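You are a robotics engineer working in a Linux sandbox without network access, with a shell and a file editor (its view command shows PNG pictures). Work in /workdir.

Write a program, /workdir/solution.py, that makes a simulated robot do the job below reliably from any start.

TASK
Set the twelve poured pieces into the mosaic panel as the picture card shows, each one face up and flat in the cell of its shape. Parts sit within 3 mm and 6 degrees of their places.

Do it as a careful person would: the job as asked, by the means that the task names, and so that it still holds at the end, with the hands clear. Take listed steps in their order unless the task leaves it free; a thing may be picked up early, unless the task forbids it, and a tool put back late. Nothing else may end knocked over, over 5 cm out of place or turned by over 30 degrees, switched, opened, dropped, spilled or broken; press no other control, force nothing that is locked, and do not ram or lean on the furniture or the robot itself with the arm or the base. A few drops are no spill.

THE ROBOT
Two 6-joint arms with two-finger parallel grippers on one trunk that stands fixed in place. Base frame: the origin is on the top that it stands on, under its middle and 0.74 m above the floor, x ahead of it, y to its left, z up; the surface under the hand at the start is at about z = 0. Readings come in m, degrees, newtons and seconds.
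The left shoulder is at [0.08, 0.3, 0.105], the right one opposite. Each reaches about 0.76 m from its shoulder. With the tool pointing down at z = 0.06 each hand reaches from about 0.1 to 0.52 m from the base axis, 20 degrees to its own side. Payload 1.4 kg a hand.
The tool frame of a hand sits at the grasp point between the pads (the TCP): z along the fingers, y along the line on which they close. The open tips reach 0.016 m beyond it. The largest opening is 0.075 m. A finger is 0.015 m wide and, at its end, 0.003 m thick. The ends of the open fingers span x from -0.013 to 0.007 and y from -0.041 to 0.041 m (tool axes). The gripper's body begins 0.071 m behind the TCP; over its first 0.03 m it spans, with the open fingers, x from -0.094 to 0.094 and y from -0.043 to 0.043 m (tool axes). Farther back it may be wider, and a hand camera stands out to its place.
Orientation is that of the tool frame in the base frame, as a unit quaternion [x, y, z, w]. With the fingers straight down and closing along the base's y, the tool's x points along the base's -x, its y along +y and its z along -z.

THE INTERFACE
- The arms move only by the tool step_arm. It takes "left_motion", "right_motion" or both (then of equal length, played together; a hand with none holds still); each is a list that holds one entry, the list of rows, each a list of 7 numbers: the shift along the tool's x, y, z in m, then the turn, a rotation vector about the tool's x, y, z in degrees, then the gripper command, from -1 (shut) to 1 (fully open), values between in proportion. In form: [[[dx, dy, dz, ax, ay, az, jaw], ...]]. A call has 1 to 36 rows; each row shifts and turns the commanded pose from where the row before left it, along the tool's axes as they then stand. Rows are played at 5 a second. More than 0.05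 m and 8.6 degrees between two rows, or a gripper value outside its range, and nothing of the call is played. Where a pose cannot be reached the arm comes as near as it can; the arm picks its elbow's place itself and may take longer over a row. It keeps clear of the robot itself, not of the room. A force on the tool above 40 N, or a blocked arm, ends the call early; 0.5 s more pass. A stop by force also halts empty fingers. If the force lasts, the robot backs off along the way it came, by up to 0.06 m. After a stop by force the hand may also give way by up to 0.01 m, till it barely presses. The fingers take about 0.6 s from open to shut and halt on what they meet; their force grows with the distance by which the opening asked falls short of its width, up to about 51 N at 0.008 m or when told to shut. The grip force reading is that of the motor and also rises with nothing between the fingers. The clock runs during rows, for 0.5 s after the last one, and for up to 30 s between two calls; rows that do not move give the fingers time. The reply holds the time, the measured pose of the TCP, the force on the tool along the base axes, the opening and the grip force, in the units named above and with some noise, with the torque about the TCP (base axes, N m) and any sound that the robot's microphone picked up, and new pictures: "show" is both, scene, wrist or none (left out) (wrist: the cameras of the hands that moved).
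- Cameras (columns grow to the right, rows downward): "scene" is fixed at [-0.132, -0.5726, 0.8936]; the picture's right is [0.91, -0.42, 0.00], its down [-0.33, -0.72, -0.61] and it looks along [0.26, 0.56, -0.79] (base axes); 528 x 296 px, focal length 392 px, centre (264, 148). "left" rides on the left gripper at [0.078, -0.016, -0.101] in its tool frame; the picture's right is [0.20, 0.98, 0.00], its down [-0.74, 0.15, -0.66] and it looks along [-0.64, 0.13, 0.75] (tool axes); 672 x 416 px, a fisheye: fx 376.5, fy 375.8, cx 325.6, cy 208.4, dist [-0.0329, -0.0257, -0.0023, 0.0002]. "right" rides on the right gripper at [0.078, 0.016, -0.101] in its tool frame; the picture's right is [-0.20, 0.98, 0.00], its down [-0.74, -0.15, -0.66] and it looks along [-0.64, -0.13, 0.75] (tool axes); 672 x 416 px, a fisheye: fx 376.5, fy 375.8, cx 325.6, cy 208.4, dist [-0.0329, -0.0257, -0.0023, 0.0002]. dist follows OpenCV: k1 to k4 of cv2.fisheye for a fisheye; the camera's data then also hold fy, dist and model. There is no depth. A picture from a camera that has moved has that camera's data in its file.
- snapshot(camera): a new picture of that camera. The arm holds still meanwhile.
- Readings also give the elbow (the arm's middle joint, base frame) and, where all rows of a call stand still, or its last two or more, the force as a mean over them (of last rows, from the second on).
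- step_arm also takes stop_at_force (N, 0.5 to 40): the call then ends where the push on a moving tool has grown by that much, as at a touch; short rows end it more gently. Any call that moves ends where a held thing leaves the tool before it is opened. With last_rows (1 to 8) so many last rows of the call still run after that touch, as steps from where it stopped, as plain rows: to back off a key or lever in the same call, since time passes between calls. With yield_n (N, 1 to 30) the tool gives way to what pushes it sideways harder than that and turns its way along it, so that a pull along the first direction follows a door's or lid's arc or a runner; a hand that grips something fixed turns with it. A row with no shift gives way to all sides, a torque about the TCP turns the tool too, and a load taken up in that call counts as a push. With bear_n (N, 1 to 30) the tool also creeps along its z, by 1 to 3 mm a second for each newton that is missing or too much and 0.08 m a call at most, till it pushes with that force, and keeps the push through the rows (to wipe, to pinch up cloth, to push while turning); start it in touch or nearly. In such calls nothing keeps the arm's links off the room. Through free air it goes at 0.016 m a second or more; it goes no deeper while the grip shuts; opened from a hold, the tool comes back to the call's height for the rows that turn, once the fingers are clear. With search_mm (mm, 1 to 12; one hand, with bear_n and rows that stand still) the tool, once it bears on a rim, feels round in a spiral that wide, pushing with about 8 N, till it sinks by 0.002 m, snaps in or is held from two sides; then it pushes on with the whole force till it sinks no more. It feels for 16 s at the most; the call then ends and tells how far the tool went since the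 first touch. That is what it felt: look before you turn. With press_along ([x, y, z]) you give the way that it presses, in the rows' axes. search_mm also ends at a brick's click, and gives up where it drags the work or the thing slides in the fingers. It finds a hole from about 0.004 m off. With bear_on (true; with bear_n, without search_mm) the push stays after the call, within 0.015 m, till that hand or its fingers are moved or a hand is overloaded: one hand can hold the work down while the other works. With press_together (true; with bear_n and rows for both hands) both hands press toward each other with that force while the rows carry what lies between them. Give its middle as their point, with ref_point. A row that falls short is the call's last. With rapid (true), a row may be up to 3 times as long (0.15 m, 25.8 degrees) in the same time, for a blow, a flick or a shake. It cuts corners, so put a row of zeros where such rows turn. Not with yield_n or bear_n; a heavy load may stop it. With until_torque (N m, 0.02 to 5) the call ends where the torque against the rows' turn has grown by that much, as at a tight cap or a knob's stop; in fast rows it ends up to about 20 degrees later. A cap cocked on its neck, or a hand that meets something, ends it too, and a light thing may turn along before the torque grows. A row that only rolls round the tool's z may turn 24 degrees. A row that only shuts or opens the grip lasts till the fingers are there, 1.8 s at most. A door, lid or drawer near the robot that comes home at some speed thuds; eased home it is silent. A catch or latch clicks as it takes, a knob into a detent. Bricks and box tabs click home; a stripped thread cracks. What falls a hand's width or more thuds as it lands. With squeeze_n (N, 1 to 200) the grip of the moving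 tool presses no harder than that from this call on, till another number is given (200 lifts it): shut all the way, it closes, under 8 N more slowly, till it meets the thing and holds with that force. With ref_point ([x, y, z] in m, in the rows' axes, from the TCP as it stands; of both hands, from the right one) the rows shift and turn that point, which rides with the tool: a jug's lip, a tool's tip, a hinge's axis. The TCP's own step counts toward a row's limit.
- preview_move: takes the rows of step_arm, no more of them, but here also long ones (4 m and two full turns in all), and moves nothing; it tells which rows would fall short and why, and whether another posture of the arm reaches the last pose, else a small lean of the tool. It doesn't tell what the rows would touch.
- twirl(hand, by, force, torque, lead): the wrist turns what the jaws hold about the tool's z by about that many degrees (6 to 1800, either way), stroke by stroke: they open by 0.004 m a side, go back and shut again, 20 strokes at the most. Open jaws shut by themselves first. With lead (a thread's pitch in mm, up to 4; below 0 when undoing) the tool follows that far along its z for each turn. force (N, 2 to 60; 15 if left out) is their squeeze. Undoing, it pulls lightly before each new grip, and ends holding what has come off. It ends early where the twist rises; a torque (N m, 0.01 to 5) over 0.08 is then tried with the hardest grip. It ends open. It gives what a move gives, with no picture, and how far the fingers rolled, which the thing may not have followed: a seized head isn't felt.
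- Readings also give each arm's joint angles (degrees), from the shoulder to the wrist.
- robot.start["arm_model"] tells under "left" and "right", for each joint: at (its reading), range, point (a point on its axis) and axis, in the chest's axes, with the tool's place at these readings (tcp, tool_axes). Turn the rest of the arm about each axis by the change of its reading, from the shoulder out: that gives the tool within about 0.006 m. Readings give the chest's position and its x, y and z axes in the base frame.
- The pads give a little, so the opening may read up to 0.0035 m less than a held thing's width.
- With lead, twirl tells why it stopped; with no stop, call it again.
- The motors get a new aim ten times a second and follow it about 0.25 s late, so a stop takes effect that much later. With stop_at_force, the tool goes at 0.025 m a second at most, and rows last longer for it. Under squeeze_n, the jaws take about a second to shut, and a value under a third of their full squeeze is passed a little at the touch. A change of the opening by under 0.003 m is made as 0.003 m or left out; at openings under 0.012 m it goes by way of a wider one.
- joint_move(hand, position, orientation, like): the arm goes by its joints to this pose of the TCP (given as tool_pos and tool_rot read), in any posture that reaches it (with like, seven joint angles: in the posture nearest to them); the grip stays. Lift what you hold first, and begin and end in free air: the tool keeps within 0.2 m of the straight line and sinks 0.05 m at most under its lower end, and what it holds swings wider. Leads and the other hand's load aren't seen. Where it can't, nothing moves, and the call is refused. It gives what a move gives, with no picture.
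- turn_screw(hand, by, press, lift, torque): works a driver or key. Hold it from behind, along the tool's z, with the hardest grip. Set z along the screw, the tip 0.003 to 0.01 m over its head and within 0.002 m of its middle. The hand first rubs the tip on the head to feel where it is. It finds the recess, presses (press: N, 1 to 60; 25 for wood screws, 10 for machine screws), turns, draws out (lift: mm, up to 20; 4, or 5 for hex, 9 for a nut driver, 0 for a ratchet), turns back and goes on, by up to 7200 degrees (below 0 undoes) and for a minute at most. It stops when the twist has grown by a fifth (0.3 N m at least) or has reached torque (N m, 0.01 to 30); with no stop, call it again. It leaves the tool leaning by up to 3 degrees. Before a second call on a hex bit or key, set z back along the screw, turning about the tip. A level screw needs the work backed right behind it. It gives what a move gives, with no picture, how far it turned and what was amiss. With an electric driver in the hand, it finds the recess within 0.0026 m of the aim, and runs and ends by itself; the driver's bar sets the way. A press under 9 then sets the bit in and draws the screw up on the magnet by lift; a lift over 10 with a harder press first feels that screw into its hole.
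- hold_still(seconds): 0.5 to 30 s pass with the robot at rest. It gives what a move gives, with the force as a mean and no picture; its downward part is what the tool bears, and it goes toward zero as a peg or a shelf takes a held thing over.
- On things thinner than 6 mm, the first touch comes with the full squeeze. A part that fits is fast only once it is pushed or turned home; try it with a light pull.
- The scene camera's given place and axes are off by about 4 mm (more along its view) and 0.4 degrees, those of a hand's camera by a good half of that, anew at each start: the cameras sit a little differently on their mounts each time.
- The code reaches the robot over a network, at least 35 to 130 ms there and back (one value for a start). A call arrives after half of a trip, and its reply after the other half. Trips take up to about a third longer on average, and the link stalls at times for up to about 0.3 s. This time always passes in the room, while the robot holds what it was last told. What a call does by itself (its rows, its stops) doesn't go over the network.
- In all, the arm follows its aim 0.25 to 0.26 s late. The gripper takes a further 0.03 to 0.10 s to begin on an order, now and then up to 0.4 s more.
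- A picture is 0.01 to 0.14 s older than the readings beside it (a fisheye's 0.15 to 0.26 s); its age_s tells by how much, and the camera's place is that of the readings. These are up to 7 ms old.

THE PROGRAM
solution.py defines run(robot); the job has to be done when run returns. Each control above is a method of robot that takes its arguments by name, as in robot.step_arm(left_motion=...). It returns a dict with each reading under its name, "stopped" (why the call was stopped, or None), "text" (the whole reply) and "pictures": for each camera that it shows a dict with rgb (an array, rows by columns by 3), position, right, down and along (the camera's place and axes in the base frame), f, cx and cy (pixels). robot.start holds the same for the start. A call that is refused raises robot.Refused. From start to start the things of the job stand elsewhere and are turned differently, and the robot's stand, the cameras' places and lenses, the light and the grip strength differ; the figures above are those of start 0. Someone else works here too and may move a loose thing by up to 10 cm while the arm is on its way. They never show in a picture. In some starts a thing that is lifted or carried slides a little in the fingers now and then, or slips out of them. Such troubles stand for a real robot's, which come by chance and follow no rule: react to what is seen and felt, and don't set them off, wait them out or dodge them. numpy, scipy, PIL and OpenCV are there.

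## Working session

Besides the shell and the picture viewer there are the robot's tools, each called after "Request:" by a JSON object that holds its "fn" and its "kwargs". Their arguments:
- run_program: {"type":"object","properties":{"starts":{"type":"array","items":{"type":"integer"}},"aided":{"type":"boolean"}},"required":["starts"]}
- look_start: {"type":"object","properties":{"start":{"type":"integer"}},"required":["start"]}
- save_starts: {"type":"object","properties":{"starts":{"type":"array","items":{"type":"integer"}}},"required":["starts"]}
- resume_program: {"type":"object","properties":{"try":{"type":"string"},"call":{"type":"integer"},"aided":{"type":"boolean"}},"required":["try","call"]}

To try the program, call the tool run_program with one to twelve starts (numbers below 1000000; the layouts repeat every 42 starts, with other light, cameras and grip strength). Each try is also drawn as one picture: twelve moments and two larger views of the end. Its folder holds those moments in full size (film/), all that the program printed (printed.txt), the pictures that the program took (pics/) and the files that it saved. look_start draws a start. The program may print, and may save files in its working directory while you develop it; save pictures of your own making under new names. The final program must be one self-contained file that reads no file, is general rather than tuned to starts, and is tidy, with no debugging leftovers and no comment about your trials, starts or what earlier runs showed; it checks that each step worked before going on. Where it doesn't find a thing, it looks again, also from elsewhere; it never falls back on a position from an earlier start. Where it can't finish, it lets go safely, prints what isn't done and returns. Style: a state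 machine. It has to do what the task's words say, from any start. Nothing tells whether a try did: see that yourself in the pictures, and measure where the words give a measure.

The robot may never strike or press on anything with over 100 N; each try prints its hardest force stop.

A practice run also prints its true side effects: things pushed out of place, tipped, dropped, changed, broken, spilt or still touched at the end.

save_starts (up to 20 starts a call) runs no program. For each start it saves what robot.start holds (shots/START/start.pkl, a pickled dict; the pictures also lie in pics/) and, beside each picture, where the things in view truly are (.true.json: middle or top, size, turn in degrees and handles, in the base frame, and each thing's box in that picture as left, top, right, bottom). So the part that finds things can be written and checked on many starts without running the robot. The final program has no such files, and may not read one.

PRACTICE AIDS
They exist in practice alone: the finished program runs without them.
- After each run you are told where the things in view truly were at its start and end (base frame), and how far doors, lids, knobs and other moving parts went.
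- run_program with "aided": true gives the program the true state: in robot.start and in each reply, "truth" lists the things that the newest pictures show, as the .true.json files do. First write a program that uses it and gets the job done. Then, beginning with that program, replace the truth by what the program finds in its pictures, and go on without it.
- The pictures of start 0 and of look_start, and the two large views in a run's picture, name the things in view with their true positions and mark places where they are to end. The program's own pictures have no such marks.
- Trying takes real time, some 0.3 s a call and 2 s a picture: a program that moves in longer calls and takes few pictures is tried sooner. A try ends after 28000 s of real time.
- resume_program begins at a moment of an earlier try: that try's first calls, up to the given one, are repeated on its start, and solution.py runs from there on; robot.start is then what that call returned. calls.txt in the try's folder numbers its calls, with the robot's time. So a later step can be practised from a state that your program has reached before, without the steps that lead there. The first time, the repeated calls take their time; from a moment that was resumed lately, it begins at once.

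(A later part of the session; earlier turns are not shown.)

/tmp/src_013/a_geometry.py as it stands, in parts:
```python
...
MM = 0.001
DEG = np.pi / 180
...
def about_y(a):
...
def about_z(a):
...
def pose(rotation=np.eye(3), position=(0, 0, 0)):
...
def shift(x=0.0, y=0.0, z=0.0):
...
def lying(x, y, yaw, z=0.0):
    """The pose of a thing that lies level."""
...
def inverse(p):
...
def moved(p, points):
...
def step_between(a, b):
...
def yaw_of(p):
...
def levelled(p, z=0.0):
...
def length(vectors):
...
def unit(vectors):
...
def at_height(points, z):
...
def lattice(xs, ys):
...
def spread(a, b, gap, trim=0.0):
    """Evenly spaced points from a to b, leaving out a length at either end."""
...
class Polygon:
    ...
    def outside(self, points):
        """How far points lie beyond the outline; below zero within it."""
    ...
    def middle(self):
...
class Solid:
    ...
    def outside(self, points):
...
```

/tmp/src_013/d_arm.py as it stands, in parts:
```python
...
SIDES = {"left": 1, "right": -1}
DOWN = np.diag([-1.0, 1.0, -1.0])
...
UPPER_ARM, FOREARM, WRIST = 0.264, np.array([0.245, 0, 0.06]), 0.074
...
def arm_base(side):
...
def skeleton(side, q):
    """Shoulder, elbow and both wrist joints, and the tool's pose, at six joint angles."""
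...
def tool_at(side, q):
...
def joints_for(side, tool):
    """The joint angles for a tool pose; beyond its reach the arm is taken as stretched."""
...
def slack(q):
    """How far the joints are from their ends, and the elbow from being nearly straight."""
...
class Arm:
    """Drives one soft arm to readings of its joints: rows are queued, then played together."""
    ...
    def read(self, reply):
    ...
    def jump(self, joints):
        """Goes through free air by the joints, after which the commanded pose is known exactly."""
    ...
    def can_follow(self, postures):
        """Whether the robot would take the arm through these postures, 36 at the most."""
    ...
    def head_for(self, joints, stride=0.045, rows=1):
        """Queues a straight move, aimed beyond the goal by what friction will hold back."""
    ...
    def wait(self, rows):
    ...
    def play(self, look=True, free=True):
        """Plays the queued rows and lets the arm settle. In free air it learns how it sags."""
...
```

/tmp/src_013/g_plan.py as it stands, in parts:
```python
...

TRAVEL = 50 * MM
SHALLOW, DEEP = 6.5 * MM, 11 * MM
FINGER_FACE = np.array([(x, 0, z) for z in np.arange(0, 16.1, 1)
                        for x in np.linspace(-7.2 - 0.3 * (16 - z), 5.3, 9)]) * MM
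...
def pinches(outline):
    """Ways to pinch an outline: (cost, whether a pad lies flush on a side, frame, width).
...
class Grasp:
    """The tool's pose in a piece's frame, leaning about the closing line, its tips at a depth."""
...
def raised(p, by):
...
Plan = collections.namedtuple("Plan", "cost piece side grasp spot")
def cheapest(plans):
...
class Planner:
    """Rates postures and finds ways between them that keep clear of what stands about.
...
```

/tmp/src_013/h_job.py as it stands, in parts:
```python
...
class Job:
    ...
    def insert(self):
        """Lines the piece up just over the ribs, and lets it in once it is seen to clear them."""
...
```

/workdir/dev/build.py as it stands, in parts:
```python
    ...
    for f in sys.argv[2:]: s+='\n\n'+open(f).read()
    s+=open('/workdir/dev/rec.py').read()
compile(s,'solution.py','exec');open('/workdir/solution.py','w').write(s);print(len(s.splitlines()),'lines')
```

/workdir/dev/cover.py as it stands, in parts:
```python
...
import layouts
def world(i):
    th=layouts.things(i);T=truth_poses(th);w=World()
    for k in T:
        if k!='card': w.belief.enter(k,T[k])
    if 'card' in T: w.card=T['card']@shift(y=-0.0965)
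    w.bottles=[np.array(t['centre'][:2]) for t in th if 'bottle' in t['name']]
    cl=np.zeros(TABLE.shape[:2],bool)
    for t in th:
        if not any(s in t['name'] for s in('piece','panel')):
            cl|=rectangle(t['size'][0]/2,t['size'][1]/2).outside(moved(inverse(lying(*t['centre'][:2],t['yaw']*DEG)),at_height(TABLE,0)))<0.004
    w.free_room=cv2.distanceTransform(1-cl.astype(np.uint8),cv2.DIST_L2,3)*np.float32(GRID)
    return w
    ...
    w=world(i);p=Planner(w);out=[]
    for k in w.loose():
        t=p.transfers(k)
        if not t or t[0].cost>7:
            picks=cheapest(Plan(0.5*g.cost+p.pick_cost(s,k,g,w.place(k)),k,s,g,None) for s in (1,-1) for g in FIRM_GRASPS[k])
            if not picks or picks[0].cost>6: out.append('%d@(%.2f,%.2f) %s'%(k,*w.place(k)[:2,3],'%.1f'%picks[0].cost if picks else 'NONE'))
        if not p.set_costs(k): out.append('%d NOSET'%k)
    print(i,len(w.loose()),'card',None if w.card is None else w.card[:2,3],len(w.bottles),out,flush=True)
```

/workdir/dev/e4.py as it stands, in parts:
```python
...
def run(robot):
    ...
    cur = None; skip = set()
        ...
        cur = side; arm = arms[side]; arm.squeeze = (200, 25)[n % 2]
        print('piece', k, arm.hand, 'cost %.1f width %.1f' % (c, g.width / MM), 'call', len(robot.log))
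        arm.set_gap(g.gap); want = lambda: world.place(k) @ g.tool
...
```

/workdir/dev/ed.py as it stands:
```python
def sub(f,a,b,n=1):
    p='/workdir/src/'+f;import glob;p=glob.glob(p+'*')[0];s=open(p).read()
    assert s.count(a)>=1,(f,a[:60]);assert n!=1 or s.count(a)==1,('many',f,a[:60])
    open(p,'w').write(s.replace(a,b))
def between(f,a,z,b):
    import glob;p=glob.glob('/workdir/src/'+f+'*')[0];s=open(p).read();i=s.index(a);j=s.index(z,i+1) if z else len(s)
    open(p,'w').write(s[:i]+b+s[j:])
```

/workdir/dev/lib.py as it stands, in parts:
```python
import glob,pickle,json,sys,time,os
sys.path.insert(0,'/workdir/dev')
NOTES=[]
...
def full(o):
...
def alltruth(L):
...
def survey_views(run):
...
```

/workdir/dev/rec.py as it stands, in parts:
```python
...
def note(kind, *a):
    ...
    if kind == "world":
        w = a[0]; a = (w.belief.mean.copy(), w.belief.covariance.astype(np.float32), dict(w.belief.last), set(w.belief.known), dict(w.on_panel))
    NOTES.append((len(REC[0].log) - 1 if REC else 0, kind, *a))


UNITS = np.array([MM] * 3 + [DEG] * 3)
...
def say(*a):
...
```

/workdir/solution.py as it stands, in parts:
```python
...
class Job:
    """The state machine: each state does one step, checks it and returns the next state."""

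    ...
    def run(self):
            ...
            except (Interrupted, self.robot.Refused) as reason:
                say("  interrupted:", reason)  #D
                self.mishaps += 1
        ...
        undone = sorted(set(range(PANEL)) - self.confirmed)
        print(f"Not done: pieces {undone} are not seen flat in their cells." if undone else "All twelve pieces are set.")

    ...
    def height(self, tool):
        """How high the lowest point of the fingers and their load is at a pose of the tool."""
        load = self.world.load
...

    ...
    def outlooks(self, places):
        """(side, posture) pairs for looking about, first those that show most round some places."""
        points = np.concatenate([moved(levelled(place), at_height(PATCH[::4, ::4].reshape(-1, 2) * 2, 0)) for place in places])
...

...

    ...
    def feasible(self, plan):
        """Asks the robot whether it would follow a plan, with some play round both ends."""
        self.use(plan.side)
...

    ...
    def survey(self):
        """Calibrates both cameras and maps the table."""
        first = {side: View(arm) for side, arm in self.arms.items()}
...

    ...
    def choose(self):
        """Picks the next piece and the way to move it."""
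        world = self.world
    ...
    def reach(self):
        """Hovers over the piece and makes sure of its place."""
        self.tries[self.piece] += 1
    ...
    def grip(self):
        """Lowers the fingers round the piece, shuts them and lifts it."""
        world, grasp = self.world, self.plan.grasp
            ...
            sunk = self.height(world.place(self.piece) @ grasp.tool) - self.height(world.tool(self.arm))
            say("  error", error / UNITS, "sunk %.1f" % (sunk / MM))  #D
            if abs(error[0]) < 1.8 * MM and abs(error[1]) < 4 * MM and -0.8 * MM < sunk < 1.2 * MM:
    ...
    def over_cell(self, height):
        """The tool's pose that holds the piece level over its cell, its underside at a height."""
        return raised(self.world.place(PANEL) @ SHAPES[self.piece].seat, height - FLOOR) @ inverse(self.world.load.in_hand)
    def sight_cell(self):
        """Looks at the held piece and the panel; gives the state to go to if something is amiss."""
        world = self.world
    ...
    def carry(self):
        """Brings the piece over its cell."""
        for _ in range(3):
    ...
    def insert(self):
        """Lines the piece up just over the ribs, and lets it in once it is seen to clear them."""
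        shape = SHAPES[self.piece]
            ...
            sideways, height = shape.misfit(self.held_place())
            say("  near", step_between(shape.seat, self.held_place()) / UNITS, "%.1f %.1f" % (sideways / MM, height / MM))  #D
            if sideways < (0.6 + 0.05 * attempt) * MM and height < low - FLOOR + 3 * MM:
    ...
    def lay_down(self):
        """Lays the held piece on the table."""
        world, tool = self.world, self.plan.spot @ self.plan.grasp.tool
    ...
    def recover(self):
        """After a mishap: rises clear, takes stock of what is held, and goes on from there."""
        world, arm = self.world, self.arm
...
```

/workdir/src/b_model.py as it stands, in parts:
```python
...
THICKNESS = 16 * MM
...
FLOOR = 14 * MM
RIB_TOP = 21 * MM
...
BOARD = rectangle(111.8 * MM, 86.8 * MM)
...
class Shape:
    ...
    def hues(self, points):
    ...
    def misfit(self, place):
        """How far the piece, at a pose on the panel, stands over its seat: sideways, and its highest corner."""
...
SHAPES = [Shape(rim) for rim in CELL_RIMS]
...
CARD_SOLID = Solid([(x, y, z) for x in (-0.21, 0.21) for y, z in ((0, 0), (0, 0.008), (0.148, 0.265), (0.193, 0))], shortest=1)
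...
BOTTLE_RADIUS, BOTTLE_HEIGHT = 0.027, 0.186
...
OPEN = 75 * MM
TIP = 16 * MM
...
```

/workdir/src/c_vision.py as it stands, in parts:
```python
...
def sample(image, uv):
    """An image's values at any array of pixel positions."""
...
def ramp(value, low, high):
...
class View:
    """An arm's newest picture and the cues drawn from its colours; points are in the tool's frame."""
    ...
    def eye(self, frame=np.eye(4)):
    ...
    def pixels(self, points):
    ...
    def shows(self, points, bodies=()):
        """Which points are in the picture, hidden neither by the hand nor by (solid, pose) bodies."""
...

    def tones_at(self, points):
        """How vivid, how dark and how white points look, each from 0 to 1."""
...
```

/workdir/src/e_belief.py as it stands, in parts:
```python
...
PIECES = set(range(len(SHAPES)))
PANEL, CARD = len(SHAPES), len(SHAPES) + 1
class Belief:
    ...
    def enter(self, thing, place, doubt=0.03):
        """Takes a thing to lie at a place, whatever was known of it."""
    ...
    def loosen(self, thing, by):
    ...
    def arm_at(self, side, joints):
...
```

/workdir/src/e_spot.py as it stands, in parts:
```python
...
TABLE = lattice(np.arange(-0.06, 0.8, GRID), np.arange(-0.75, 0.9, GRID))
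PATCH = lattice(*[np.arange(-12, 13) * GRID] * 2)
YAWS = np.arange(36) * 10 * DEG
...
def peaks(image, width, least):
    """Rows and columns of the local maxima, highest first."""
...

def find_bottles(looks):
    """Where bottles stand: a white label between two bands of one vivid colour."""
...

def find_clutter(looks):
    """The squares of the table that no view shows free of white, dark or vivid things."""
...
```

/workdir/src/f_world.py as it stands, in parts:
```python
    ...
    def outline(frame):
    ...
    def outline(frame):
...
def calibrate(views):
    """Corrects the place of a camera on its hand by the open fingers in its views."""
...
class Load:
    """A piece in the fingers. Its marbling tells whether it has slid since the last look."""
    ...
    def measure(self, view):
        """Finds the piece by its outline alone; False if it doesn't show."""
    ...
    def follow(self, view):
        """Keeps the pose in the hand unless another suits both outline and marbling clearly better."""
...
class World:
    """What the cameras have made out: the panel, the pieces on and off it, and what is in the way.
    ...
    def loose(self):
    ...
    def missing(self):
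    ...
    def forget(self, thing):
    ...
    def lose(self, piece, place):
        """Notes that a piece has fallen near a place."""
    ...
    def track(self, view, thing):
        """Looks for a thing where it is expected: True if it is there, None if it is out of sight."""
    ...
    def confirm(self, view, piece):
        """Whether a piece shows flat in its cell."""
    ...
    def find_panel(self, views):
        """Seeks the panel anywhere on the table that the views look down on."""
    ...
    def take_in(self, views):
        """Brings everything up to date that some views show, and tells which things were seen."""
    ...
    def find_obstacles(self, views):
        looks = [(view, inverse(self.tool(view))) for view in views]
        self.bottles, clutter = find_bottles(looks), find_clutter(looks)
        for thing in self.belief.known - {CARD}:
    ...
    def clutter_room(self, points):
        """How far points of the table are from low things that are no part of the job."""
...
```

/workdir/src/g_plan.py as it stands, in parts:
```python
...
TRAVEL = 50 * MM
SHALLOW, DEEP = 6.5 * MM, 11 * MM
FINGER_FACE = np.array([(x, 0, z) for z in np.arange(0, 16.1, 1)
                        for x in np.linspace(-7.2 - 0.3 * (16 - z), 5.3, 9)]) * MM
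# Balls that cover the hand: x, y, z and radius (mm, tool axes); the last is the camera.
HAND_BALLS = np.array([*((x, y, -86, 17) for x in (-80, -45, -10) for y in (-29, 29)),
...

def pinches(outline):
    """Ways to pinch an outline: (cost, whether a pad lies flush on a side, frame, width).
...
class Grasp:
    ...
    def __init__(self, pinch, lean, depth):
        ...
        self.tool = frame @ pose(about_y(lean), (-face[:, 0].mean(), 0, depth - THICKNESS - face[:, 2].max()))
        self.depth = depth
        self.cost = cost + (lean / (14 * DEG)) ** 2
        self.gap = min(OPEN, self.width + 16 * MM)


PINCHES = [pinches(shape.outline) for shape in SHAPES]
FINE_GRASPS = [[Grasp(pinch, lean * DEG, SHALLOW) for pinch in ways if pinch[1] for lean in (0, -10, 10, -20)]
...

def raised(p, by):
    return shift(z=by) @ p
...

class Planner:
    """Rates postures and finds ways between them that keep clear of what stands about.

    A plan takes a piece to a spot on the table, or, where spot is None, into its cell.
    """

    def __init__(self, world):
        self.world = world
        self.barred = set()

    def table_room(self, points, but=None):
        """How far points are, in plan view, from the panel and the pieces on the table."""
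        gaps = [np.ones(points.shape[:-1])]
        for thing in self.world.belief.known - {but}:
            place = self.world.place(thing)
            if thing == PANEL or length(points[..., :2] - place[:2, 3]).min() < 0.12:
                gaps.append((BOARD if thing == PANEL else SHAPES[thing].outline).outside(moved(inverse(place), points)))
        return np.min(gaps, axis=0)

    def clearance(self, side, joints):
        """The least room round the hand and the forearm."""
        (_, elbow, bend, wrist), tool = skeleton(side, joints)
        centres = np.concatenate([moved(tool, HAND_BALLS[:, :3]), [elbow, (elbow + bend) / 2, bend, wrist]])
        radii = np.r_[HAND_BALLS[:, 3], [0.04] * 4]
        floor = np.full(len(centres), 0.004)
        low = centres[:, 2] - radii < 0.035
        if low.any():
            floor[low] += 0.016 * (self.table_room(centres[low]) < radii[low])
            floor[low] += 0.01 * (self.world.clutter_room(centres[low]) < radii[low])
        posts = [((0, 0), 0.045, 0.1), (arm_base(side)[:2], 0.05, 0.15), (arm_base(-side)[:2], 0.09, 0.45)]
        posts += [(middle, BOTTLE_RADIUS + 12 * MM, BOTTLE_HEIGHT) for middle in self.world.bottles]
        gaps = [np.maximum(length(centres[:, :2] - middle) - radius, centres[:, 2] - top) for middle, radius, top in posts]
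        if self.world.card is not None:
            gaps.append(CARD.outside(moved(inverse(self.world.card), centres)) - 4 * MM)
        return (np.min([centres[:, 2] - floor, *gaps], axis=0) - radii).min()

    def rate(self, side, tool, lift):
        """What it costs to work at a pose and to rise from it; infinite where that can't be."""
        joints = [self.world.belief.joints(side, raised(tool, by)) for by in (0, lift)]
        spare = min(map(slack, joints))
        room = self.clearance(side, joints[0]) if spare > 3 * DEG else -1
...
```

```bash
cd /workdir/dev; cat > /tmp/edit.py <<'E'
import sys;sys.path.insert(0,'/workdir/dev')
from ed import *
between('e_s','def find_bottles','def find_clutter','''def find_bottles(looks, card):
    """Where bottles stand: a light label between two bands of one vivid colour."""
    table = TABLE[::2, ::2]
    total, count = np.zeros(table.shape[:2], np.float32), np.zeros(table.shape[:2], np.float32)
    for view, to_tool in looks:
        out = unit(view.eye(to_tool)[:2] - table)
        front, across = table + out * BOTTLE_RADIUS, out[..., ::-1] * (0.014, -0.014)
        low, label, high = (np.array([moved(to_tool, at_height(front + side * across, z)) for side in (-1, 0, 1) for z in heights])
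                            for heights in ((0.019, 0.041), (0.063, 0.089), (0.107, 0.117)))
        bands = (view.hues(low).mean(0) * view.hues(high).mean(0)).sum(-1).clip(0)
        lighter = ramp(view.brightness(label).mean(0) / (view.brightness(low).mean(0) + 1), 1, 1.3)
        shown = view.shows(low[2], [(CARD_SOLID, to_tool @ card)]) & view.shows(high[2])
        total += shown * bands * lighter * (1 - view.tones_at(label)[0].mean(0))
        count += shown
    score = total / (count + 0.3)
    note("bottles", [(table[tuple(at)], score[tuple(at)], count[tuple(at)]) for at in peaks(score, 9, 0.1)])  #D
    return [table[row, column] for row, column in peaks(score, 9, 0.28)]


''')
sub('f_','find_bottles(looks)','find_bottles(looks, self.place(CARD))')
sub('c_','''    def tones_at(self, points):''','''    def brightness(self, points):
        return sample(self.colour, self.pixels(points))[..., 2]

    def tones_at(self, points):''')

between('g_','# Balls that cover the hand','def pinches','''FINGERTIPS = np.array([(x, y, 16) for x in (-7.2, 5.3) for y in (-3.2, 3.2)]) * MM
# Balls that the robot keeps off its own body: x, y (on the left hand), z and radius (mm, tool axes).
GUARD_BALLS = np.array([(81, -18, -149, 31), *((-28, y, -83, 56) for y in (-20, 20)),
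                        *((-5, y, -27, 26) for y in (-41, 41))]) * MM
PLINTH = np.array([0.032, 0.09, 0.077])


@functools.cache
def hand_balls(gap_mm):
    """Balls that cover the hand at an opening: x, y, z and radius; the last three are the camera."""
    return np.array([*((x, y, -86, 17) for x in (-80, -45, -10) for y in (-29, 29)),
                     *((x, y * (gap_mm / 2 + 9), -55, 15) for x in (-55, -30, -5) for y in (-1, 1)),
                     *((-15, y * (gap_mm / 2 + 1), -22, 12) for y in (-1, 1)),
                     *((-44, 0, z, 34) for z in (-120, -160, -200)),
                     (30, 0, -110, 28), (78, 0, -101, 30), (80, 0, -140, 28)]) * MM


def body_room(side, shoulder, elbow, tool):
    """How far a hand is from its own upper arm, from the other one and from both their plinths."""
    centres = moved(tool, GUARD_BALLS[:, :3] * (1, side, 1))
    along = np.clip((centres - shoulder) @ (elbow - shoulder) / UPPER_ARM ** 2, 0, 1)
    gaps = [length(centres - shoulder - along[:, None] * (elbow - shoulder)) - 0.04,
            length(centres[:, :2] - arm_base(-side)[:2]) - 0.045,
            length((np.abs(np.abs(centres) - arm_base(1) * (1, 1, 0)) - PLINTH).clip(0))]
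    return (np.min(gaps, axis=0) - GUARD_BALLS[:, 3]).min()


''')
between('g_','PINCHES = ','def raised','''class Touch:
    """The tool's pose in a piece's frame, its shut fingers on the face and leaning toward a bearing."""

    gap = 0

    def __init__(self, bearing, lean, spin):
        rotation = about_z(bearing) @ about_y(-lean) @ about_z(spin) @ DOWN
        tips = FINGERTIPS @ rotation.T
        lowest = tips[tips[:, 2] < tips[:, 2].min() + 0.3 * MM].mean(0)
        self.tool = pose(rotation, about_z(bearing) @ (-12 * MM * (lean > 30 * DEG), 0, THICKNESS) - lowest)
        self.cost = (lean / (35 * DEG)) ** 2


PINCHES = [pinches(shape.outline) for shape in SHAPES]
FINE_GRASPS = [[Grasp(pinch, lean * DEG, SHALLOW) for pinch in ways if pinch[1] for lean in (0, -10, 10, -20)]
               for ways in PINCHES]
FIRM_GRASPS = [[Grasp(pinch, lean * DEG, DEEP) for pinch in ways for lean in (0, -15, 15, -25, 25, -33, 33, -40)]
               for ways in PINCHES]
LIGHT_GRASPS = [[Grasp(pinch, lean * DEG, depth) for pinch in ways for lean in (0, -15, 15) for depth in (SLIGHT, SHALLOW, DEEP)]
                for ways in PINCHES]
TOUCHES = [Touch(bearing, lean * DEG, spin * DEG) for bearing in np.arange(24) * 15 * DEG
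           for lean, spin in ((0, 0), (20, 0), (33, 0), *itertools.product((40, 52), (-90, -60, 60, 90)))]


''')
sub('g_','SHALLOW, DEEP = 6.5 * MM, 11 * MM','SLIGHT, SHALLOW, DEEP = 4.5 * MM, 6.5 * MM, 11 * MM')
sub('g_','''        self.depth = depth
        self.cost = cost + (lean / (14 * DEG)) ** 2
''','''        self.cost = cost + (lean / (14 * DEG)) ** 2 + 3 * (depth < SHALLOW)
''')
between('g_','class Planner',None,'''class Planner:
    """Rates postures and finds ways between them that keep clear of what stands about.

    A plan takes a piece, by a grasp or a touch, to a spot or, where that is None, into its cell.
    """

    def __init__(self, world):
        self.world = world
        self.barred = collections.defaultdict(set)

    def bar(self, plan):
        self.barred[plan.piece].add((plan.side, plan.grasp))

    def table_room(self, points, but=None):
        """How far points are, in plan view, from the panel and the pieces."""
        gaps = [BOARD.outside(moved(inverse(self.world.place(PANEL)), points))]
        for piece in self.world.loose() - {but}:
            place = self.world.place(piece)
            if length(points[..., :2] - place[:2, 3]).min() < 0.12:
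                gaps.append(SHAPES[piece].outline.outside(moved(inverse(place), points)))
        return np.min(gaps, axis=0)

    def free_room(self, points, piece):
        """How far points of the table are from everything but a piece."""
        return np.minimum(self.table_room(points, piece), self.world.clutter_room(points))

    def clearance(self, side, joints, gap):
        """The least room round the hand and the forearm."""
        (shoulder, elbow, bend, wrist), tool = skeleton(side, joints)
        tool, balls = self.world.belief.tool(side, joints), hand_balls(round(gap / MM))
        centres = np.concatenate([moved(tool, balls[:, :3]), [elbow, (elbow + bend) / 2, bend, wrist]])
        radii = np.r_[balls[:, 3], [0.04] * 4]
        floor = np.full(len(centres), 0.004)
        low = centres[:, 2] - radii < 0.035
        if low.any():
            floor[low] += 0.016 * (self.table_room(centres[low]) < radii[low])
            floor[low] += 0.01 * (self.world.clutter_room(centres[low]) < radii[low])
        posts = [((0, 0), 0.045, 0.1)] + [(middle, BOTTLE_RADIUS + 10 * MM, BOTTLE_HEIGHT) for middle in self.world.bottles]
        gaps = [np.maximum(length(centres[:, :2] - middle) - radius, centres[:, 2] - top) for middle, radius, top in posts]
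        if CARD in self.world.belief.known:
            gaps.append(CARD_SOLID.outside(moved(inverse(self.world.place(CARD)), centres)) - 4 * MM)
        return min((np.min([centres[:, 2] - floor, *gaps], axis=0) - radii).min(),
                   body_room(side, shoulder, elbow, tool_at(side, joints)) - 5 * MM)

    def rate(self, side, tool, gap):
        """What it costs to work at a pose and to rise from it; infinite where that can't be."""
        joints = [self.world.belief.joints(side, raised(tool, by)) for by in (0, max(0.02, TRAVEL + 0.02 - tool[2, 3]))]
        spare = min(map(slack, joints))
        room = min(self.clearance(side, posture, gap) for posture in joints) if spare > 3 * DEG else -1
        if room < 0:
            return np.inf
        return 3 * ramp(-spare, -16 * DEG, -3 * DEG) ** 2 + 4 * ramp(-room, -0.02, 0) ** 2

    def pick_cost(self, side, piece, grasp, place):
        """The cost of having the fingers round or on a piece at a place."""
        tool = place @ grasp.tool
        cost = np.inf if (side, grasp) in self.barred[piece] else self.rate(side, tool, grasp.gap)
        if cost == np.inf or isinstance(grasp, Touch):
            return cost
        tips = moved(tool, np.array([(x, way * y, TIP) for x in (-0.009, 0, 0.006) for way in (-1, 1)
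                                     for y in (grasp.width / 2 + 2 * MM, grasp.gap / 2 + 3 * MM)]))
        if place[2, 3] > 3 * MM:
            room = (tips[:, 2] - self.world.heights(tips, piece)).min()
            return cost + 6 * ramp(-room, -4 * MM, 0) ** 2 if room > 0 else np.inf
        return (cost + 8 * ramp(-self.table_room(tips, piece).min(), -0.01, 0.002) ** 2
                + 2.5 * ramp(-self.world.clutter_room(tips).min(), -0.02, 0))

    def picks(self, piece, grasps, place):
        """The best few ways for either hand to get hold of a piece at a place."""
        picks = cheapest(Plan(0.5 * grasp.cost + self.pick_cost(side, piece, grasp, place), piece, side, grasp, None)
                         for side, grasp in itertools.product(SIDES.values(), grasps))
        return cheapest(plan for side in SIDES.values() for plan in [pick for pick in picks if pick.side == side][:4])

    def leading_to(self, spot, picks, extra=0.0):
        """Those of some picks with which the piece can be left at a spot, as plans."""
        return cheapest(pick._replace(cost=pick.cost + self.pick_cost(pick.side, pick.piece, pick.grasp, spot) + extra, spot=spot)
                        for pick in picks)

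    def set_costs(self, piece):
        """Plans with the cost of setting a piece; it is least with the camera facing the panel's middle."""
        plans = []
        for side, grasp in itertools.product(SIDES.values(), FINE_GRASPS[piece]):
            tool = SHAPES[piece].seat @ grasp.tool
            facing_out = ramp(-tool[:2, 0] @ tool[:2, 3], -0.03, 0.08)
            cost = grasp.cost + self.rate(side, self.world.place(PANEL) @ tool, grasp.gap) + 1.5 * facing_out
            plans.append(Plan(cost, piece, side, grasp, None))
        return cheapest(plans)

    def transfers(self, piece):
        """Plans that take a piece right into its cell."""
        return cheapest(plan._replace(cost=plan.cost + self.pick_cost(plan.side, piece, plan.grasp, self.world.place(piece)))
                        for plan in self.set_costs(piece))

    def free_spots(self, piece):
        """Free places on the table within easy reach, each with a cost for the want of room."""
        points = at_height(lattice(np.arange(0.14, 0.47, 0.02), np.arange(-0.4, 0.41, 0.02)).reshape(-1, 2), 0)
        room = self.free_room(points, piece)
        spots = []
        for k in np.argsort(-room):
            if room[k] > 0.043 and all(length(points[k, :2] - other) > 0.055 for _, other in spots):
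                spots.append((3 * ramp(-room[k], -0.07, -0.043), points[k, :2]))
        return spots

    def lay_downs(self, piece, picks, start):
        """Plans that lay a piece, held in one of some ways, where it can be taken better."""
        onward, plans = self.set_costs(piece)[:8], []
        for (crowding, point), yaw in itertools.product(self.free_spots(piece) if picks else [], YAWS[::4]):
            spot = lying(*point, yaw)
            way = length(point - start[:2, 3]) + length(point - self.world.place(PANEL)[:2, 3])
            for first in self.leading_to(spot, picks, crowding + 2 * way + 2)[:1]:
                then = min([20 + 30 * way] + [plan.cost + self.pick_cost(plan.side, piece, plan.grasp, spot) for plan in onward])
                plans.append(first._replace(cost=first.cost + then))
        return cheapest(plans)

    def relocations(self, piece):
        place, grasps = self.world.place(piece), LIGHT_GRASPS if piece in self.world.askew else FIRM_GRASPS
        return self.lay_downs(piece, self.picks(piece, grasps[piece], place), place)

    def drags(self, piece):
        """Plans that slide a piece under the fingertips to where it can be taken."""
        place, plans = self.world.place(piece), []
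        touches = self.picks(piece, TOUCHES, place)
        for yaw in YAWS[::3] if touches else []:
            spot = shift(*about_z(yaw)[:2, 0] * (0.025 if piece in self.world.askew else 0.08)) @ place
            room = self.free_room(spread(place[:3, 3], spot[:3, 3], 0.01)[3:], piece).min() if piece in self.world.loose() else 1
            for first in self.leading_to(spot, touches, 10 + 15 * ramp(-room, -0.04, -0.015))[:1]:
                then = min([20] + [pick.cost for pick in self.picks(piece, FIRM_GRASPS[piece][::3], spot)])
                plans.append(first._replace(cost=first.cost + then))
        return cheapest(plans)

    def rubs(self, piece):
        """Plans that slide a piece home which rests on the ribs round its cell."""
        off = step_between(SHAPES[piece].seat, self.world.askew[piece])
        if length(off[:2]) > 0.012 or abs(off[5]) > 20 * DEG:
            return []
        return self.leading_to(self.world.place(PANEL) @ SHAPES[piece].seat, self.picks(piece, TOUCHES, self.world.place(piece)))

    def route(self, side, start, end, gap):
        """Postures along a level way from one to another, drawn in or raised if need be."""
        def tucked(joints, radius, rise):
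            tool = tool_at(side, joints)
            out = tool[:2, 3] - arm_base(side)[:2]
            return joints_for(side, shift(*(unit(out) * (radius - length(out))), rise) @ tool)

        def leg(a, b):
            count = int(np.abs(b - a).max() / (7.5 * DEG)) + 1
            low, high = tool_at(side, a)[2, 3], tool_at(side, b)[2, 3]
            for part in np.arange(1, count + 1) / count:
                between = a + (b - a) * part
                tool = tool_at(side, between)
                level = joints_for(side, raised(tool, max(0, low + (high - low) * part - tool[2, 3])))
                yield level if slack(level) > 2.5 * DEG else between

        def spare_room(joints):
            """The room beyond what is wanted, which is less only near a tight end of the way."""
            if slack(joints) < min(2 * DEG, slack(start), slack(end)) - 0.1 * DEG:
                return -1
            here = tool_at(side, joints)[:3, 3]
            return self.clearance(side, joints, gap) - min(0.035, *(room + 0.2 * length(here - at) for room, at in ends))

        ends = [(self.clearance(side, joints, gap), tool_at(side, joints)[:3, 3]) for joints in (start, end)]
        ways = []
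        for radius, rise in ((None, 0), (0.38, 0), (0.3, 0), (0.24, 0.04), (0.24, 0.12)):
            stops = [start, *([tucked(start, radius, rise), tucked(end, radius, rise)] if radius else []), end]
            way = [joints for a, b in zip(stops, stops[1:]) for joints in leg(a, b)]
            ways.append((min(map(spare_room, way)), way))
            if ways[-1][0] > -4 * MM:
                break
        return max(ways, key=lambda option: option[0])[1]
''')
E
python /tmp/edit.py
```

```text
(no output)
```

```bash
cd /workdir/dev; cat > /tmp/edit.py <<'E'
import sys;sys.path.insert(0,'/workdir/dev')
from ed import *
sub('g_','''        (shoulder, elbow, bend, wrist), tool = skeleton(side, joints)
        tool, balls = self.world.belief.tool(side, joints), hand_balls(round(gap / MM))
        centres = np.concatenate([moved(tool, balls[:, :3]), [elbow, (elbow + bend) / 2, bend, wrist]])
''','''        (shoulder, elbow, bend, wrist), tool = skeleton(side, joints)
        balls = hand_balls(round(gap / MM))
        centres = np.concatenate([moved(self.world.belief.tool(side, joints), balls[:, :3]), [elbow, (elbow + bend) / 2, bend, wrist]])
''')
sub('g_','body_room(side, shoulder, elbow, tool_at(side, joints))','body_room(side, shoulder, elbow, tool)')
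E
python /tmp/edit.py; cat > ../src/h_job.py <<'E'


# ---------------------------------------------------------------- the job

HOME = np.array([0, -5, 100, 85, 90, 0]) * DEG
PARKED = np.array([-35, -5, 100, 85, 90, 0]) * DEG
# Postures in which the camera looks straight down from high up, past either side of the hand.
OUTLOOKS = np.array([(bearing, -5, 100, 85, 130, -90) for bearing in (-30, 10, 40)]
                    + [(bearing, -5, 100, 85, 50, 90) for bearing in (35, -5, -45)]) * DEG
TRIES, RUBS, SEARCHES, CHECKS, CHOICES, MISHAPS = 9, 2, 4, 4, 120, 40


class Job:
    """The state machine: each state does one step, checks it and returns the next state."""

    def __init__(self, robot):
        self.robot = robot
        self.arms = {side: Arm(robot, hand) for hand, side in SIDES.items()}
        self.arm = self.arms[1]
        self.world = World()
        self.belief = self.world.belief
        self.planner = Planner(self.world)
        self.newest_views = {side: View(arm) for side, arm in self.arms.items()}
        self.uncalibrated = dict(self.newest_views)
        self.round_trip = [(side, joints) for side in (-1, 1) for joints in OUTLOOKS]
        self.survey_views = []
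        self.plan = self.piece = self.origin = None
        self.counts, self.tries, self.rubs = collections.Counter(), collections.Counter(), collections.Counter()
        self.not_found = set()

    def run(self):
        state = self.begin
        while state:
            say(state.__name__, self.piece)  #D
            self.counts[state] += 1
            try:
                state = state()
            except (Interrupted, self.robot.Refused) as reason:
                say("  interrupted:", reason)  #D
                state = self.after_mishap(state)
        undone = sorted(PIECES - self.world.confirmed)
        print(f"Not done: pieces {undone} are not seen flat in their cells." if undone else "All twelve pieces are set.")

    def after_mishap(self, state):
        if self.counts[self.recover] < MISHAPS:
            return self.recover
        return None if state == self.give_up else self.give_up

    # ------------------------------------------------------------ moves

    def steer(self, tool, **pace):
        self.arm.head_for(self.belief.joints(self.arm.side, tool), **pace)

    def aimed_tool(self):
        return self.belief.tool(self.arm.side, self.arm.goal)

    def height(self, tool):
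        """How high the lowest point of the fingers and their load is at a pose of the tool."""
        load = self.world.load
        points = moved(load.in_hand, SHAPES[load.piece].solid.corners) if load else FINGER_FACE
        return moved(tool, points)[:, 2].min()

    def above(self, tool, height=None):
        """A pose raised to a height, or else so that it passes over all pieces."""
        if height is None:
            height = TRAVEL + 20 * MM * bool(self.world.fallen or self.world.askew)
        return raised(tool, height - self.height(tool))

    def rise(self):
        if self.above(self.aimed_tool())[2, 3] > self.aimed_tool()[2, 3] + 8 * MM:
            self.steer(self.above(self.aimed_tool()), stride=0.015)

    def travel(self, joints):
        self.rise()
        gap = self.arm.opening if self.world.load else self.arm.gap
        for posture in self.planner.route(self.arm.side, self.arm.goal, joints, gap):
            roomy = self.planner.clearance(self.arm.side, posture, gap) > 0.03
            self.arm.head_for(posture, stride=0.045 if roomy else 0.015)

    def travel_above(self, tool):
        self.travel(self.belief.joints(self.arm.side, self.above(tool)))

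    def look(self):
        self.arm.play()
        self.belief.arm_at(self.arm.side, self.arm.joints)
        view = self.newest_views[self.arm.side] = View(self.arm)
        return view

    def park(self):
        if np.abs(self.arm.joints - PARKED).max() > 3 * DEG:
            self.travel(PARKED)
            self.arm.play(look=False)

    def use(self, side):
        if side != self.arm.side:
            self.park()
            self.arm = self.arms[side]

    def look_from(self, side, joints, gap=0):
        self.use(side)
        self.rise()
        self.arm.gap = gap
        self.travel(joints)
        return self.look()

    def outlooks(self, places):
        """(side, posture) pairs for looking about, first those that show most round some places."""
        points = np.concatenate([moved(levelled(place), at_height(PATCH[::4, ::4].reshape(-1, 2) * 2, 0)) for place in places])
        aside = (self.counts[self.search] + self.counts[self.check]) % 3 * 13 * DEG
        postures = [(side, joints - np.eye(6)[0] * np.sign(joints[0]) * aside) for side in self.arms for joints in OUTLOOKS]

        def worth(outlook):
            side, joints = outlook
            shown = self.newest_views[side].shows(moved(inverse(tool_at(side, joints)), points))
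            return shown.mean() + 0.1 * (side == self.arm.side)
        return sorted(postures, key=worth, reverse=True)

    def close_looks(self, place):
        """(side, posture, gap) for looking at a place from close by, from up to three directions."""
        options, chosen = [], []
        for side, yaw, lean in itertools.product(self.arms, YAWS[::3], (0, -15, -25)):
            tool = lying(*place[:2, 3], yaw, 0.09) @ pose(DOWN @ about_y(lean * DEG))
            options.append((self.planner.rate(side, tool, OPEN) + (side != self.arm.side) - lean / 15, side, yaw, tool))
        for cost, side, yaw, tool in sorted(options, key=lambda option: option[0]):
            if cost < np.inf and all(np.cos(yaw - other) < 0.7 for other, _ in chosen):
                chosen.append((yaw, (side, self.belief.joints(side, tool), OPEN)))
        return [stance for _, stance in chosen[:3]]

    def is_holding(self):
        return self.arm.opening > 0.02

    def let_go(self):
        self.arm.gap = self.arm.opening + 6.5 * MM
        self.arm.wait(4)
        self.world.load = None

    def feasible(self, plan):
        """Asks the robot whether it would follow a plan, with some play round both ends."""
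        self.use(plan.side)
        goal = self.world.place(PANEL) @ SHAPES[plan.piece].seat if plan.spot is None else plan.spot
        postures = [self.arm.joints]
        for tool in (self.world.place(plan.piece) @ plan.grasp.tool, goal @ plan.grasp.tool):
            hover = self.belief.joints(plan.side, self.above(tool))
            way = self.planner.route(plan.side, postures[-1], hover, plan.grasp.gap)
            postures += way[::-1][::len(way) // 11 + 1][::-1]
            out = at_height(unit(tool[:2, 3] - arm_base(plan.side)[:2]), 0) * 7 * MM
            plays = (shift(*-out) @ self.above(tool), shift(*-out) @ tool, shift(*out / 2) @ raised(tool, -3 * MM))
            postures += [self.belief.joints(plan.side, play) for play in plays] + [hover]
        self.arm.gap = plan.grasp.gap
        return self.arm.can_follow(postures[1:])

    def best_plan(self):
        """Pieces that lie askew come first; slower ways are weighed only where the quick ones are poor."""
        world, planner = self.world, self.planner
        for group in (set(world.askew), world.loose()):
            pieces = [piece for piece in sorted(group) if self.tries[piece] < TRIES]
            plans = cheapest(plan for piece in pieces if piece in world.askew and self.rubs[piece] < RUBS * (1 + self.tries[piece] // 3)
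                             for plan in planner.rubs(piece))
            plans = plans or cheapest(plan._replace(cost=plan.cost + 2 * (plan.side != self.arm.side))
                                      for piece in pieces for plan in planner.transfers(piece))
            for ways, poor in ((planner.relocations, 7), (planner.drags, 17)):
                for piece in pieces if not plans or plans[0].cost > poor else []:
                    plans = cheapest(plans + ways(piece))
                    if plans and plans[0].cost < poor + 7:
                        break
            if plans:
                return plans[0]
        return None

    # ------------------------------------------------------------ states

    def begin(self):
        for arm in self.arms.values():
            arm.jump(HOME)
        return self.survey

    def survey(self):
        """Calibrates both cameras and maps the table."""
        while self.round_trip:
            side, joints = self.round_trip.pop(0)
            if side in self.uncalibrated and calibrate([self.uncalibrated[side], self.look_from(side, joints, OPEN)]):
                del self.uncalibrated[side]
            self.survey_views.append(self.look_from(side, joints))
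        views, self.survey_views = self.survey_views, None
        self.world.take_in(views)
        self.world.find_obstacles(views)
        say("  missing", self.world.missing(), "bottles", len(self.world.bottles))  #D
        return self.choose

    def search(self):
        """Looks for what is missing: closely where a piece fell, then from above."""
        world = self.world
        stances = [stance for piece in world.fallen for stance in self.close_looks(self.belief.place(piece))]
        for stance in stances + self.outlooks([self.belief.place(thing) for thing in world.missing()]):
            world.take_in([self.look_from(*stance)])
            if not world.missing():
                return self.choose
        self.not_found = world.missing()
        self.counts["vain searches"] += 1
        return self.choose

    def choose(self):
        """Picks the next piece and the way to move it."""
        world = self.world
        if self.counts[self.choose] > CHOICES:
            return self.finish
        self.not_found &= world.missing()
        may_search = world.missing() and self.counts["vain searches"] < SEARCHES
        if may_search and world.missing() - self.not_found:
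            return self.search
        self.plan = None if PANEL in world.missing() else self.best_plan()
        if self.plan is None:
            return self.search if may_search else self.finish if PANEL in world.missing() else self.check
        self.piece = self.plan.piece
        note("world", self.world)  #D
        say("  plan", self.piece, self.plan.side, type(self.plan.grasp).__name__, "cost %.1f" % self.plan.cost, None if self.plan.spot is None else self.plan.spot[:2, 3])  #D
        if self.feasible(self.plan):
            return self.reach
        self.planner.bar(self.plan)
        return self.choose

    def reach(self):
        """Hovers over the piece and makes sure of its place."""
        self.tries[self.piece] += 1
        expected = self.world.place(self.piece)
        self.travel_above(expected @ self.plan.grasp.tool)
        view = self.look()
        self.belief.loosen(self.piece, 2 * MM)
        if self.piece not in self.world.take_in([view]):
            return self.miss_piece()
        change = step_between(expected, self.world.place(self.piece))
        if self.piece in self.world.seated or length(change[:3]) > 0.018 or length(change[3:]) > 10 * DEG:
            return self.choose
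        return self.slide if isinstance(self.plan.grasp, Touch) else self.grip

    def miss_piece(self):
        if self.piece in self.world.askew:
            self.world.lose(self.piece, self.world.place(self.piece))
        else:
            self.world.forget(self.piece)
        return self.choose

    def sight_piece(self):
        self.belief.loosen(self.piece, 0.5 * MM)
        return self.world.track(self.look(), self.piece)

    def grip(self):
        """Lowers the fingers round the piece, shuts them and lifts it."""
        world, grasp = self.world, self.plan.grasp
        self.steer(raised(world.place(self.piece) @ grasp.tool, 8 * MM), stride=0.02)
        for _ in range(5):
            self.steer(world.place(self.piece) @ grasp.tool, rows=2)
            if not self.sight_piece():
                self.planner.bar(self.plan)
                return self.choose
            error = step_between(world.place(self.piece) @ grasp.tool, world.tool(self.arm))
            sunk = self.height(world.place(self.piece) @ grasp.tool) - self.height(world.tool(self.arm))
            say("  error", error / UNITS, "sunk %.1f" % (sunk / MM))  #D
            if abs(error[0]) < 1.8 * MM and abs(error[1]) < 4 * MM and -0.8 * MM < sunk < 1.2 * MM:
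                break
            if sunk < -3 * MM:
                self.steer(raised(world.place(self.piece) @ grasp.tool, 8 * MM), rows=2)
        self.origin = world.place(self.piece) if self.piece in world.loose() else None
        seen = inverse(world.tool(self.arm)) @ world.place(self.piece)
        world.forget(self.piece)
        world.load = Load(self.piece, shift(y=inverse(grasp.tool)[1, 3] - seen[1, 3]) @ seen)
        self.arm.gap = 0
        self.arm.wait(3)
        self.rise()
        view = self.look()
        if not self.is_holding():
            return self.recover
        if not world.load.measure(view) and self.plan.spot is None:
            return self.put_back
        say("  held", step_between(inverse(grasp.tool), world.load.in_hand) / UNITS)  #D
        return self.carry if self.plan.spot is None else self.lay_down

    def over_cell(self, height):
        """The tool's pose that holds the piece level over its cell, its underside at a height."""
        return raised(self.world.place(PANEL) @ SHAPES[self.piece].seat, height - FLOOR) @ inverse(self.world.load.in_hand)

    def sight_cell(self):
        """Looks at the held piece and the panel; gives the state to go to if something is amiss."""
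        world = self.world
        view = self.look()
        if not self.is_holding():
            return self.recover
        if not world.load.follow(view):
            return self.put_back
        self.belief.loosen(PANEL, 0.3 * MM)
        if not world.track(view, PANEL) and not (world.find_panel([view]) and world.track(view, PANEL)):
            world.forget(PANEL)
            return self.put_back
        slid = step_between(inverse(self.plan.grasp.tool), world.load.in_hand)
        if length(slid[3:5]) > 12 * DEG or slid[2] > 5 * MM or slack(self.belief.joints(self.arm.side, self.over_cell(FLOOR))) < 0:
            return self.put_back
        return None

    def held_place(self):
        return inverse(self.world.place(PANEL)) @ self.world.tool(self.arm) @ self.world.load.in_hand

    def carry(self):
        """Brings the piece over its cell."""
        for _ in range(3):
            self.travel_above(self.over_cell(FLOOR))
            amiss = self.sight_cell()
            if amiss or SHAPES[self.piece].misfit(self.held_place())[0] < 0.015:
                return amiss or self.insert
        return self.put_back

    def insert(self):
        """Lines the piece up just over the ribs, and lets it in once it is seen to clear them."""
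        shape = SHAPES[self.piece]
        for attempt in range(16):
            tips = moved(self.over_cell(0), FINGER_FACE)[:, 2].min()
            low = max(RIB_TOP + 1.5 * MM, FLOOR + THICKNESS + 1.5 * MM - tips)
            off = shape.misfit(self.held_place())[0] > 3.5 * MM or attempt == 0
            self.steer(self.over_cell(FLOOR + THICKNESS + 5 * MM if off else low), rows=2, stride=6 * MM)
            amiss = self.sight_cell()
            if amiss:
                return amiss
            sideways, height = shape.misfit(self.held_place())
            say("  near", step_between(shape.seat, self.held_place()) / UNITS, "%.1f %.1f" % (sideways / MM, height / MM))  #D
            if sideways < (0.6 + 0.05 * attempt) * MM and height < low - FLOOR + 3 * MM:
                place = raised(self.held_place(), -4 * MM)
                self.let_go()
                self.rise()
                self.world.askew[self.piece] = place
                return self.inspect
        return self.put_back

    def slide(self):
        """Presses the shut fingertips on the piece and slides it to its spot, circling if that is its cell."""
        world, touch = self.world, self.plan.grasp
        self.steer(raised(world.place(self.piece) @ touch.tool, 8 * MM), stride=0.02)
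        if not self.sight_piece():
            self.planner.bar(self.plan)
            return self.choose
        place = world.place(self.piece)
        way = shift(*(self.plan.spot - place)[:2, 3])
        self.steer(raised(place @ touch.tool, -PRESS), rows=4)
        self.steer(raised(way @ place @ touch.tool, -PRESS), stride=6 * MM, rows=4)
        if self.piece in world.askew:
            self.rubs[self.piece] += 1
            for k in range(14):
                circling = shift(*about_z(k * np.pi / 3)[:2, 0] * 3 * MM * (k < 13))
                self.steer(raised(circling @ way @ place @ touch.tool, -PRESS - k * 0.25 * MM))
            world.askew[self.piece] = inverse(world.place(PANEL)) @ way @ place
            self.belief.loosen(PANEL, 2 * MM)
        else:
            self.belief.enter(self.piece, way @ place, 0.008)
        self.arm.play(look=False, free=False)
        self.planner.barred.pop(self.piece, None)
        self.rise()
        return self.inspect

    def inspect(self):
        """Sees how the piece lies that was just let go."""
        view = self.look()
        self.belief.loosen(PANEL, 0.5 * MM)
        seen = self.world.take_in([view])
        self.world.confirmed.clear()
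        if self.piece in self.world.askew: say("  askew", step_between(SHAPES[self.piece].seat, self.world.askew[self.piece]) / UNITS, self.piece in seen)  #D
        return self.choose if self.piece in seen else self.miss_piece()

    def put_back(self):
        """Gives up the way that was planned for the held piece, and finds it a place on the table."""
        spot = self.origin
        if spot is None or self.planner.table_room(spot[None, :3, 3]).min() < 0.015:
            here = self.world.tool(self.arm)
            plans = self.planner.lay_downs(self.piece, [self.plan._replace(cost=0)], here)
            if not plans:
                return self.give_up
            spot = plans[0].spot
        self.origin = None
        self.plan = self.plan._replace(spot=spot, cost=np.inf)
        return self.lay_down

    def lay_down(self):
        """Lays the held piece on the table."""
        world, tool = self.world, self.plan.spot @ self.plan.grasp.tool
        self.travel_above(tool)
        view = self.look()
        if not self.is_holding():
            return self.recover
        world.load.follow(view)
        world.take_in([view])
        if self.plan.cost < np.inf and self.planner.table_room(self.plan.spot[None, :3, 3]).min() < 0.033:
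            return self.put_back
        self.steer(self.above(tool, 6 * MM), stride=0.015)
        self.arm.play(look=False)
        self.steer(self.above(tool, -1 * MM), rows=3)
        self.belief.enter(self.piece, tool @ world.load.in_hand, 0.004)
        self.let_go()
        self.rise()
        if self.plan.cost < np.inf:
            self.planner.barred.pop(self.piece, None)
        else:
            self.planner.bar(self.plan)
        return self.inspect

    def recover(self):
        """After a mishap: rises clear, takes stock of what is held, and goes on from there."""
        world, arm = self.world, self.arm
        arm.rows, arm.goal = [], arm.joints
        self.belief.arm_at(arm.side, arm.joints)
        if world.load and not self.is_holding():
            say("  lost", self.piece, (world.tool(arm) @ world.load.in_hand)[:3, 3])  #D
            world.lose(self.piece, world.tool(arm) @ world.load.in_hand)
            world.load = None
        elif self.plan and not world.load:
            self.planner.bar(self.plan)
        self.rise()
        arm.play(look=False, free=False)
        arm.jump(arm.joints)
        if self.survey_views is not None:
            return self.survey
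        if world.load:
            return self.put_back
        arm.gap = OPEN if world.fallen else arm.gap
        world.take_in([self.look()])
        return self.choose

    def check(self):
        """Looks at the whole panel once more; a piece that doesn't show seated is sought anew."""
        world = self.world
        for stance in self.outlooks([world.place(PANEL)])[:4]:
            if world.seated <= world.confirmed:
                break
            view = self.look_from(*stance)
            if PANEL in world.take_in([view]):
                for piece in world.seated - world.confirmed:
                    world.confirm(view, piece)
        doubtful = world.seated - world.confirmed
        if not doubtful or self.counts[self.check] >= CHECKS:
            return self.finish
        for piece in doubtful:
            world.lose(piece, world.place(piece))
        return self.choose

    def give_up(self):
        """Lowers what is held onto whatever is under it and lets go."""
        self.arm.rows, self.arm.goal = [], self.arm.joints
        if self.world.load:
            tool = self.aimed_tool()
            under = self.world.heights(moved(tool @ self.world.load.in_hand, SHAPES[self.piece].solid.corners)).max()
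            self.steer(self.above(tool, under), stride=0.01)
            self.let_go()
        self.rise()
        self.arm.play(look=False, free=False)

    def finish(self):
        self.park()


def run(robot):
    Job(robot).run()
E
sed -i 's/^TRAVEL = 50 \* MM/TRAVEL, PRESS = 50 * MM, 4 * MM/' ../src/g_plan.py
python - <<'E'
p='/workdir/dev/rec.py';s=open(p).read()
s=s.replace("set(w.belief.known), dict(w.on_panel))","set(w.belief.known), set(w.seated), dict(w.askew))")
open(p,'w').write(s)
p='/workdir/dev/cover.py';s=open(p).read()
s=s.replace("if 'card' in T: w.card=T['card']@shift(y=-0.0965)","b=min([t['centre'][:2] for t in th if 'bottle' in t['name']] or [(9,9)])\n    w.belief.enter(CARD,T['card']@shift(y=-0.0965) if 'card' in T else CARDS.get(i,lying(b[0]-0.0965,b[1]-0.39,-np.pi/2)))")
s=s.replace("def world","CARDS={}\ndef world")
s=s[:s.index("    for k in w.loose():")]+'''    for k in w.loose():
        t=p.transfers(k)
        if not t or t[0].cost>7:
            picks=p.picks(k,FIRM_GRASPS[k],w.place(k))
            if not picks or picks[0].cost>6:
                d=p.drags(k)
                out.append('%d@(%.2f,%.2f) %s'%(k,*w.place(k)[:2,3],'%.1f/%d'%(picks[0].cost,picks[0].side) if picks else 'NONE')+(' drag %.1f/%d'%(d[0].cost,d[0].side) if d else ' NODRAG'))
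        if not p.set_costs(k): out.append('%d NOSET'%k)
    print(i,len(w.loose()),w.place(CARD)[:2,3],len(w.bottles),out,flush=True)
'''
open(p,'w').write(s)
E
python - <<'E'
import sys;sys.path.insert(0,'/workdir/dev')
from lib import *
L,N=pickle.load(open('/workdir/runs/011_start37/log.pkl','rb'));T=alltruth(L);print(T['card'][:2,3],yaw_of(T['card'])/DEG,T[12][:2,3],[t for n,kw,o in L for t in o.get('truth',[]) if 'bottle' in t['name']][0])
E
time python cover.py 3 7 12 23 29 31 37 39
```

```text
[0.63 0.34] -87.0 [0.35 0.34] {'name': 'paint bottle', 'centre': [0.64, 0.71, 0.093], 'size': [0.054, 0.054, 0.186], 'yaw': -100.0, 'tilt': 0, 'foot_top_z': [0.0, 0.186]}
3 12 [0.54 0.02] 1 ['6@(0.15,0.28) 6.3/1 drag 11.2/-1']
7 12 [0.49 0.12] 0 []
12 12 [0.54 0.02] 1 []
23 10 [0.5  0.04] 2 []
29 12 [8.9  8.61] 0 []
31 12 [0.51 0.15] 0 []
37 12 [8.9  8.61] 0 ['6@(0.60,0.62) 7.9/1 drag 14.0/1', '11@(0.62,0.06) NONE drag 13.8/1']
39 12 [ 0.55 -0.14] 2 ['1@(0.59,0.13) NONE drag 12.0/1']
real	0m13.379s
user	0m13.333s
sys	0m0.115s
```

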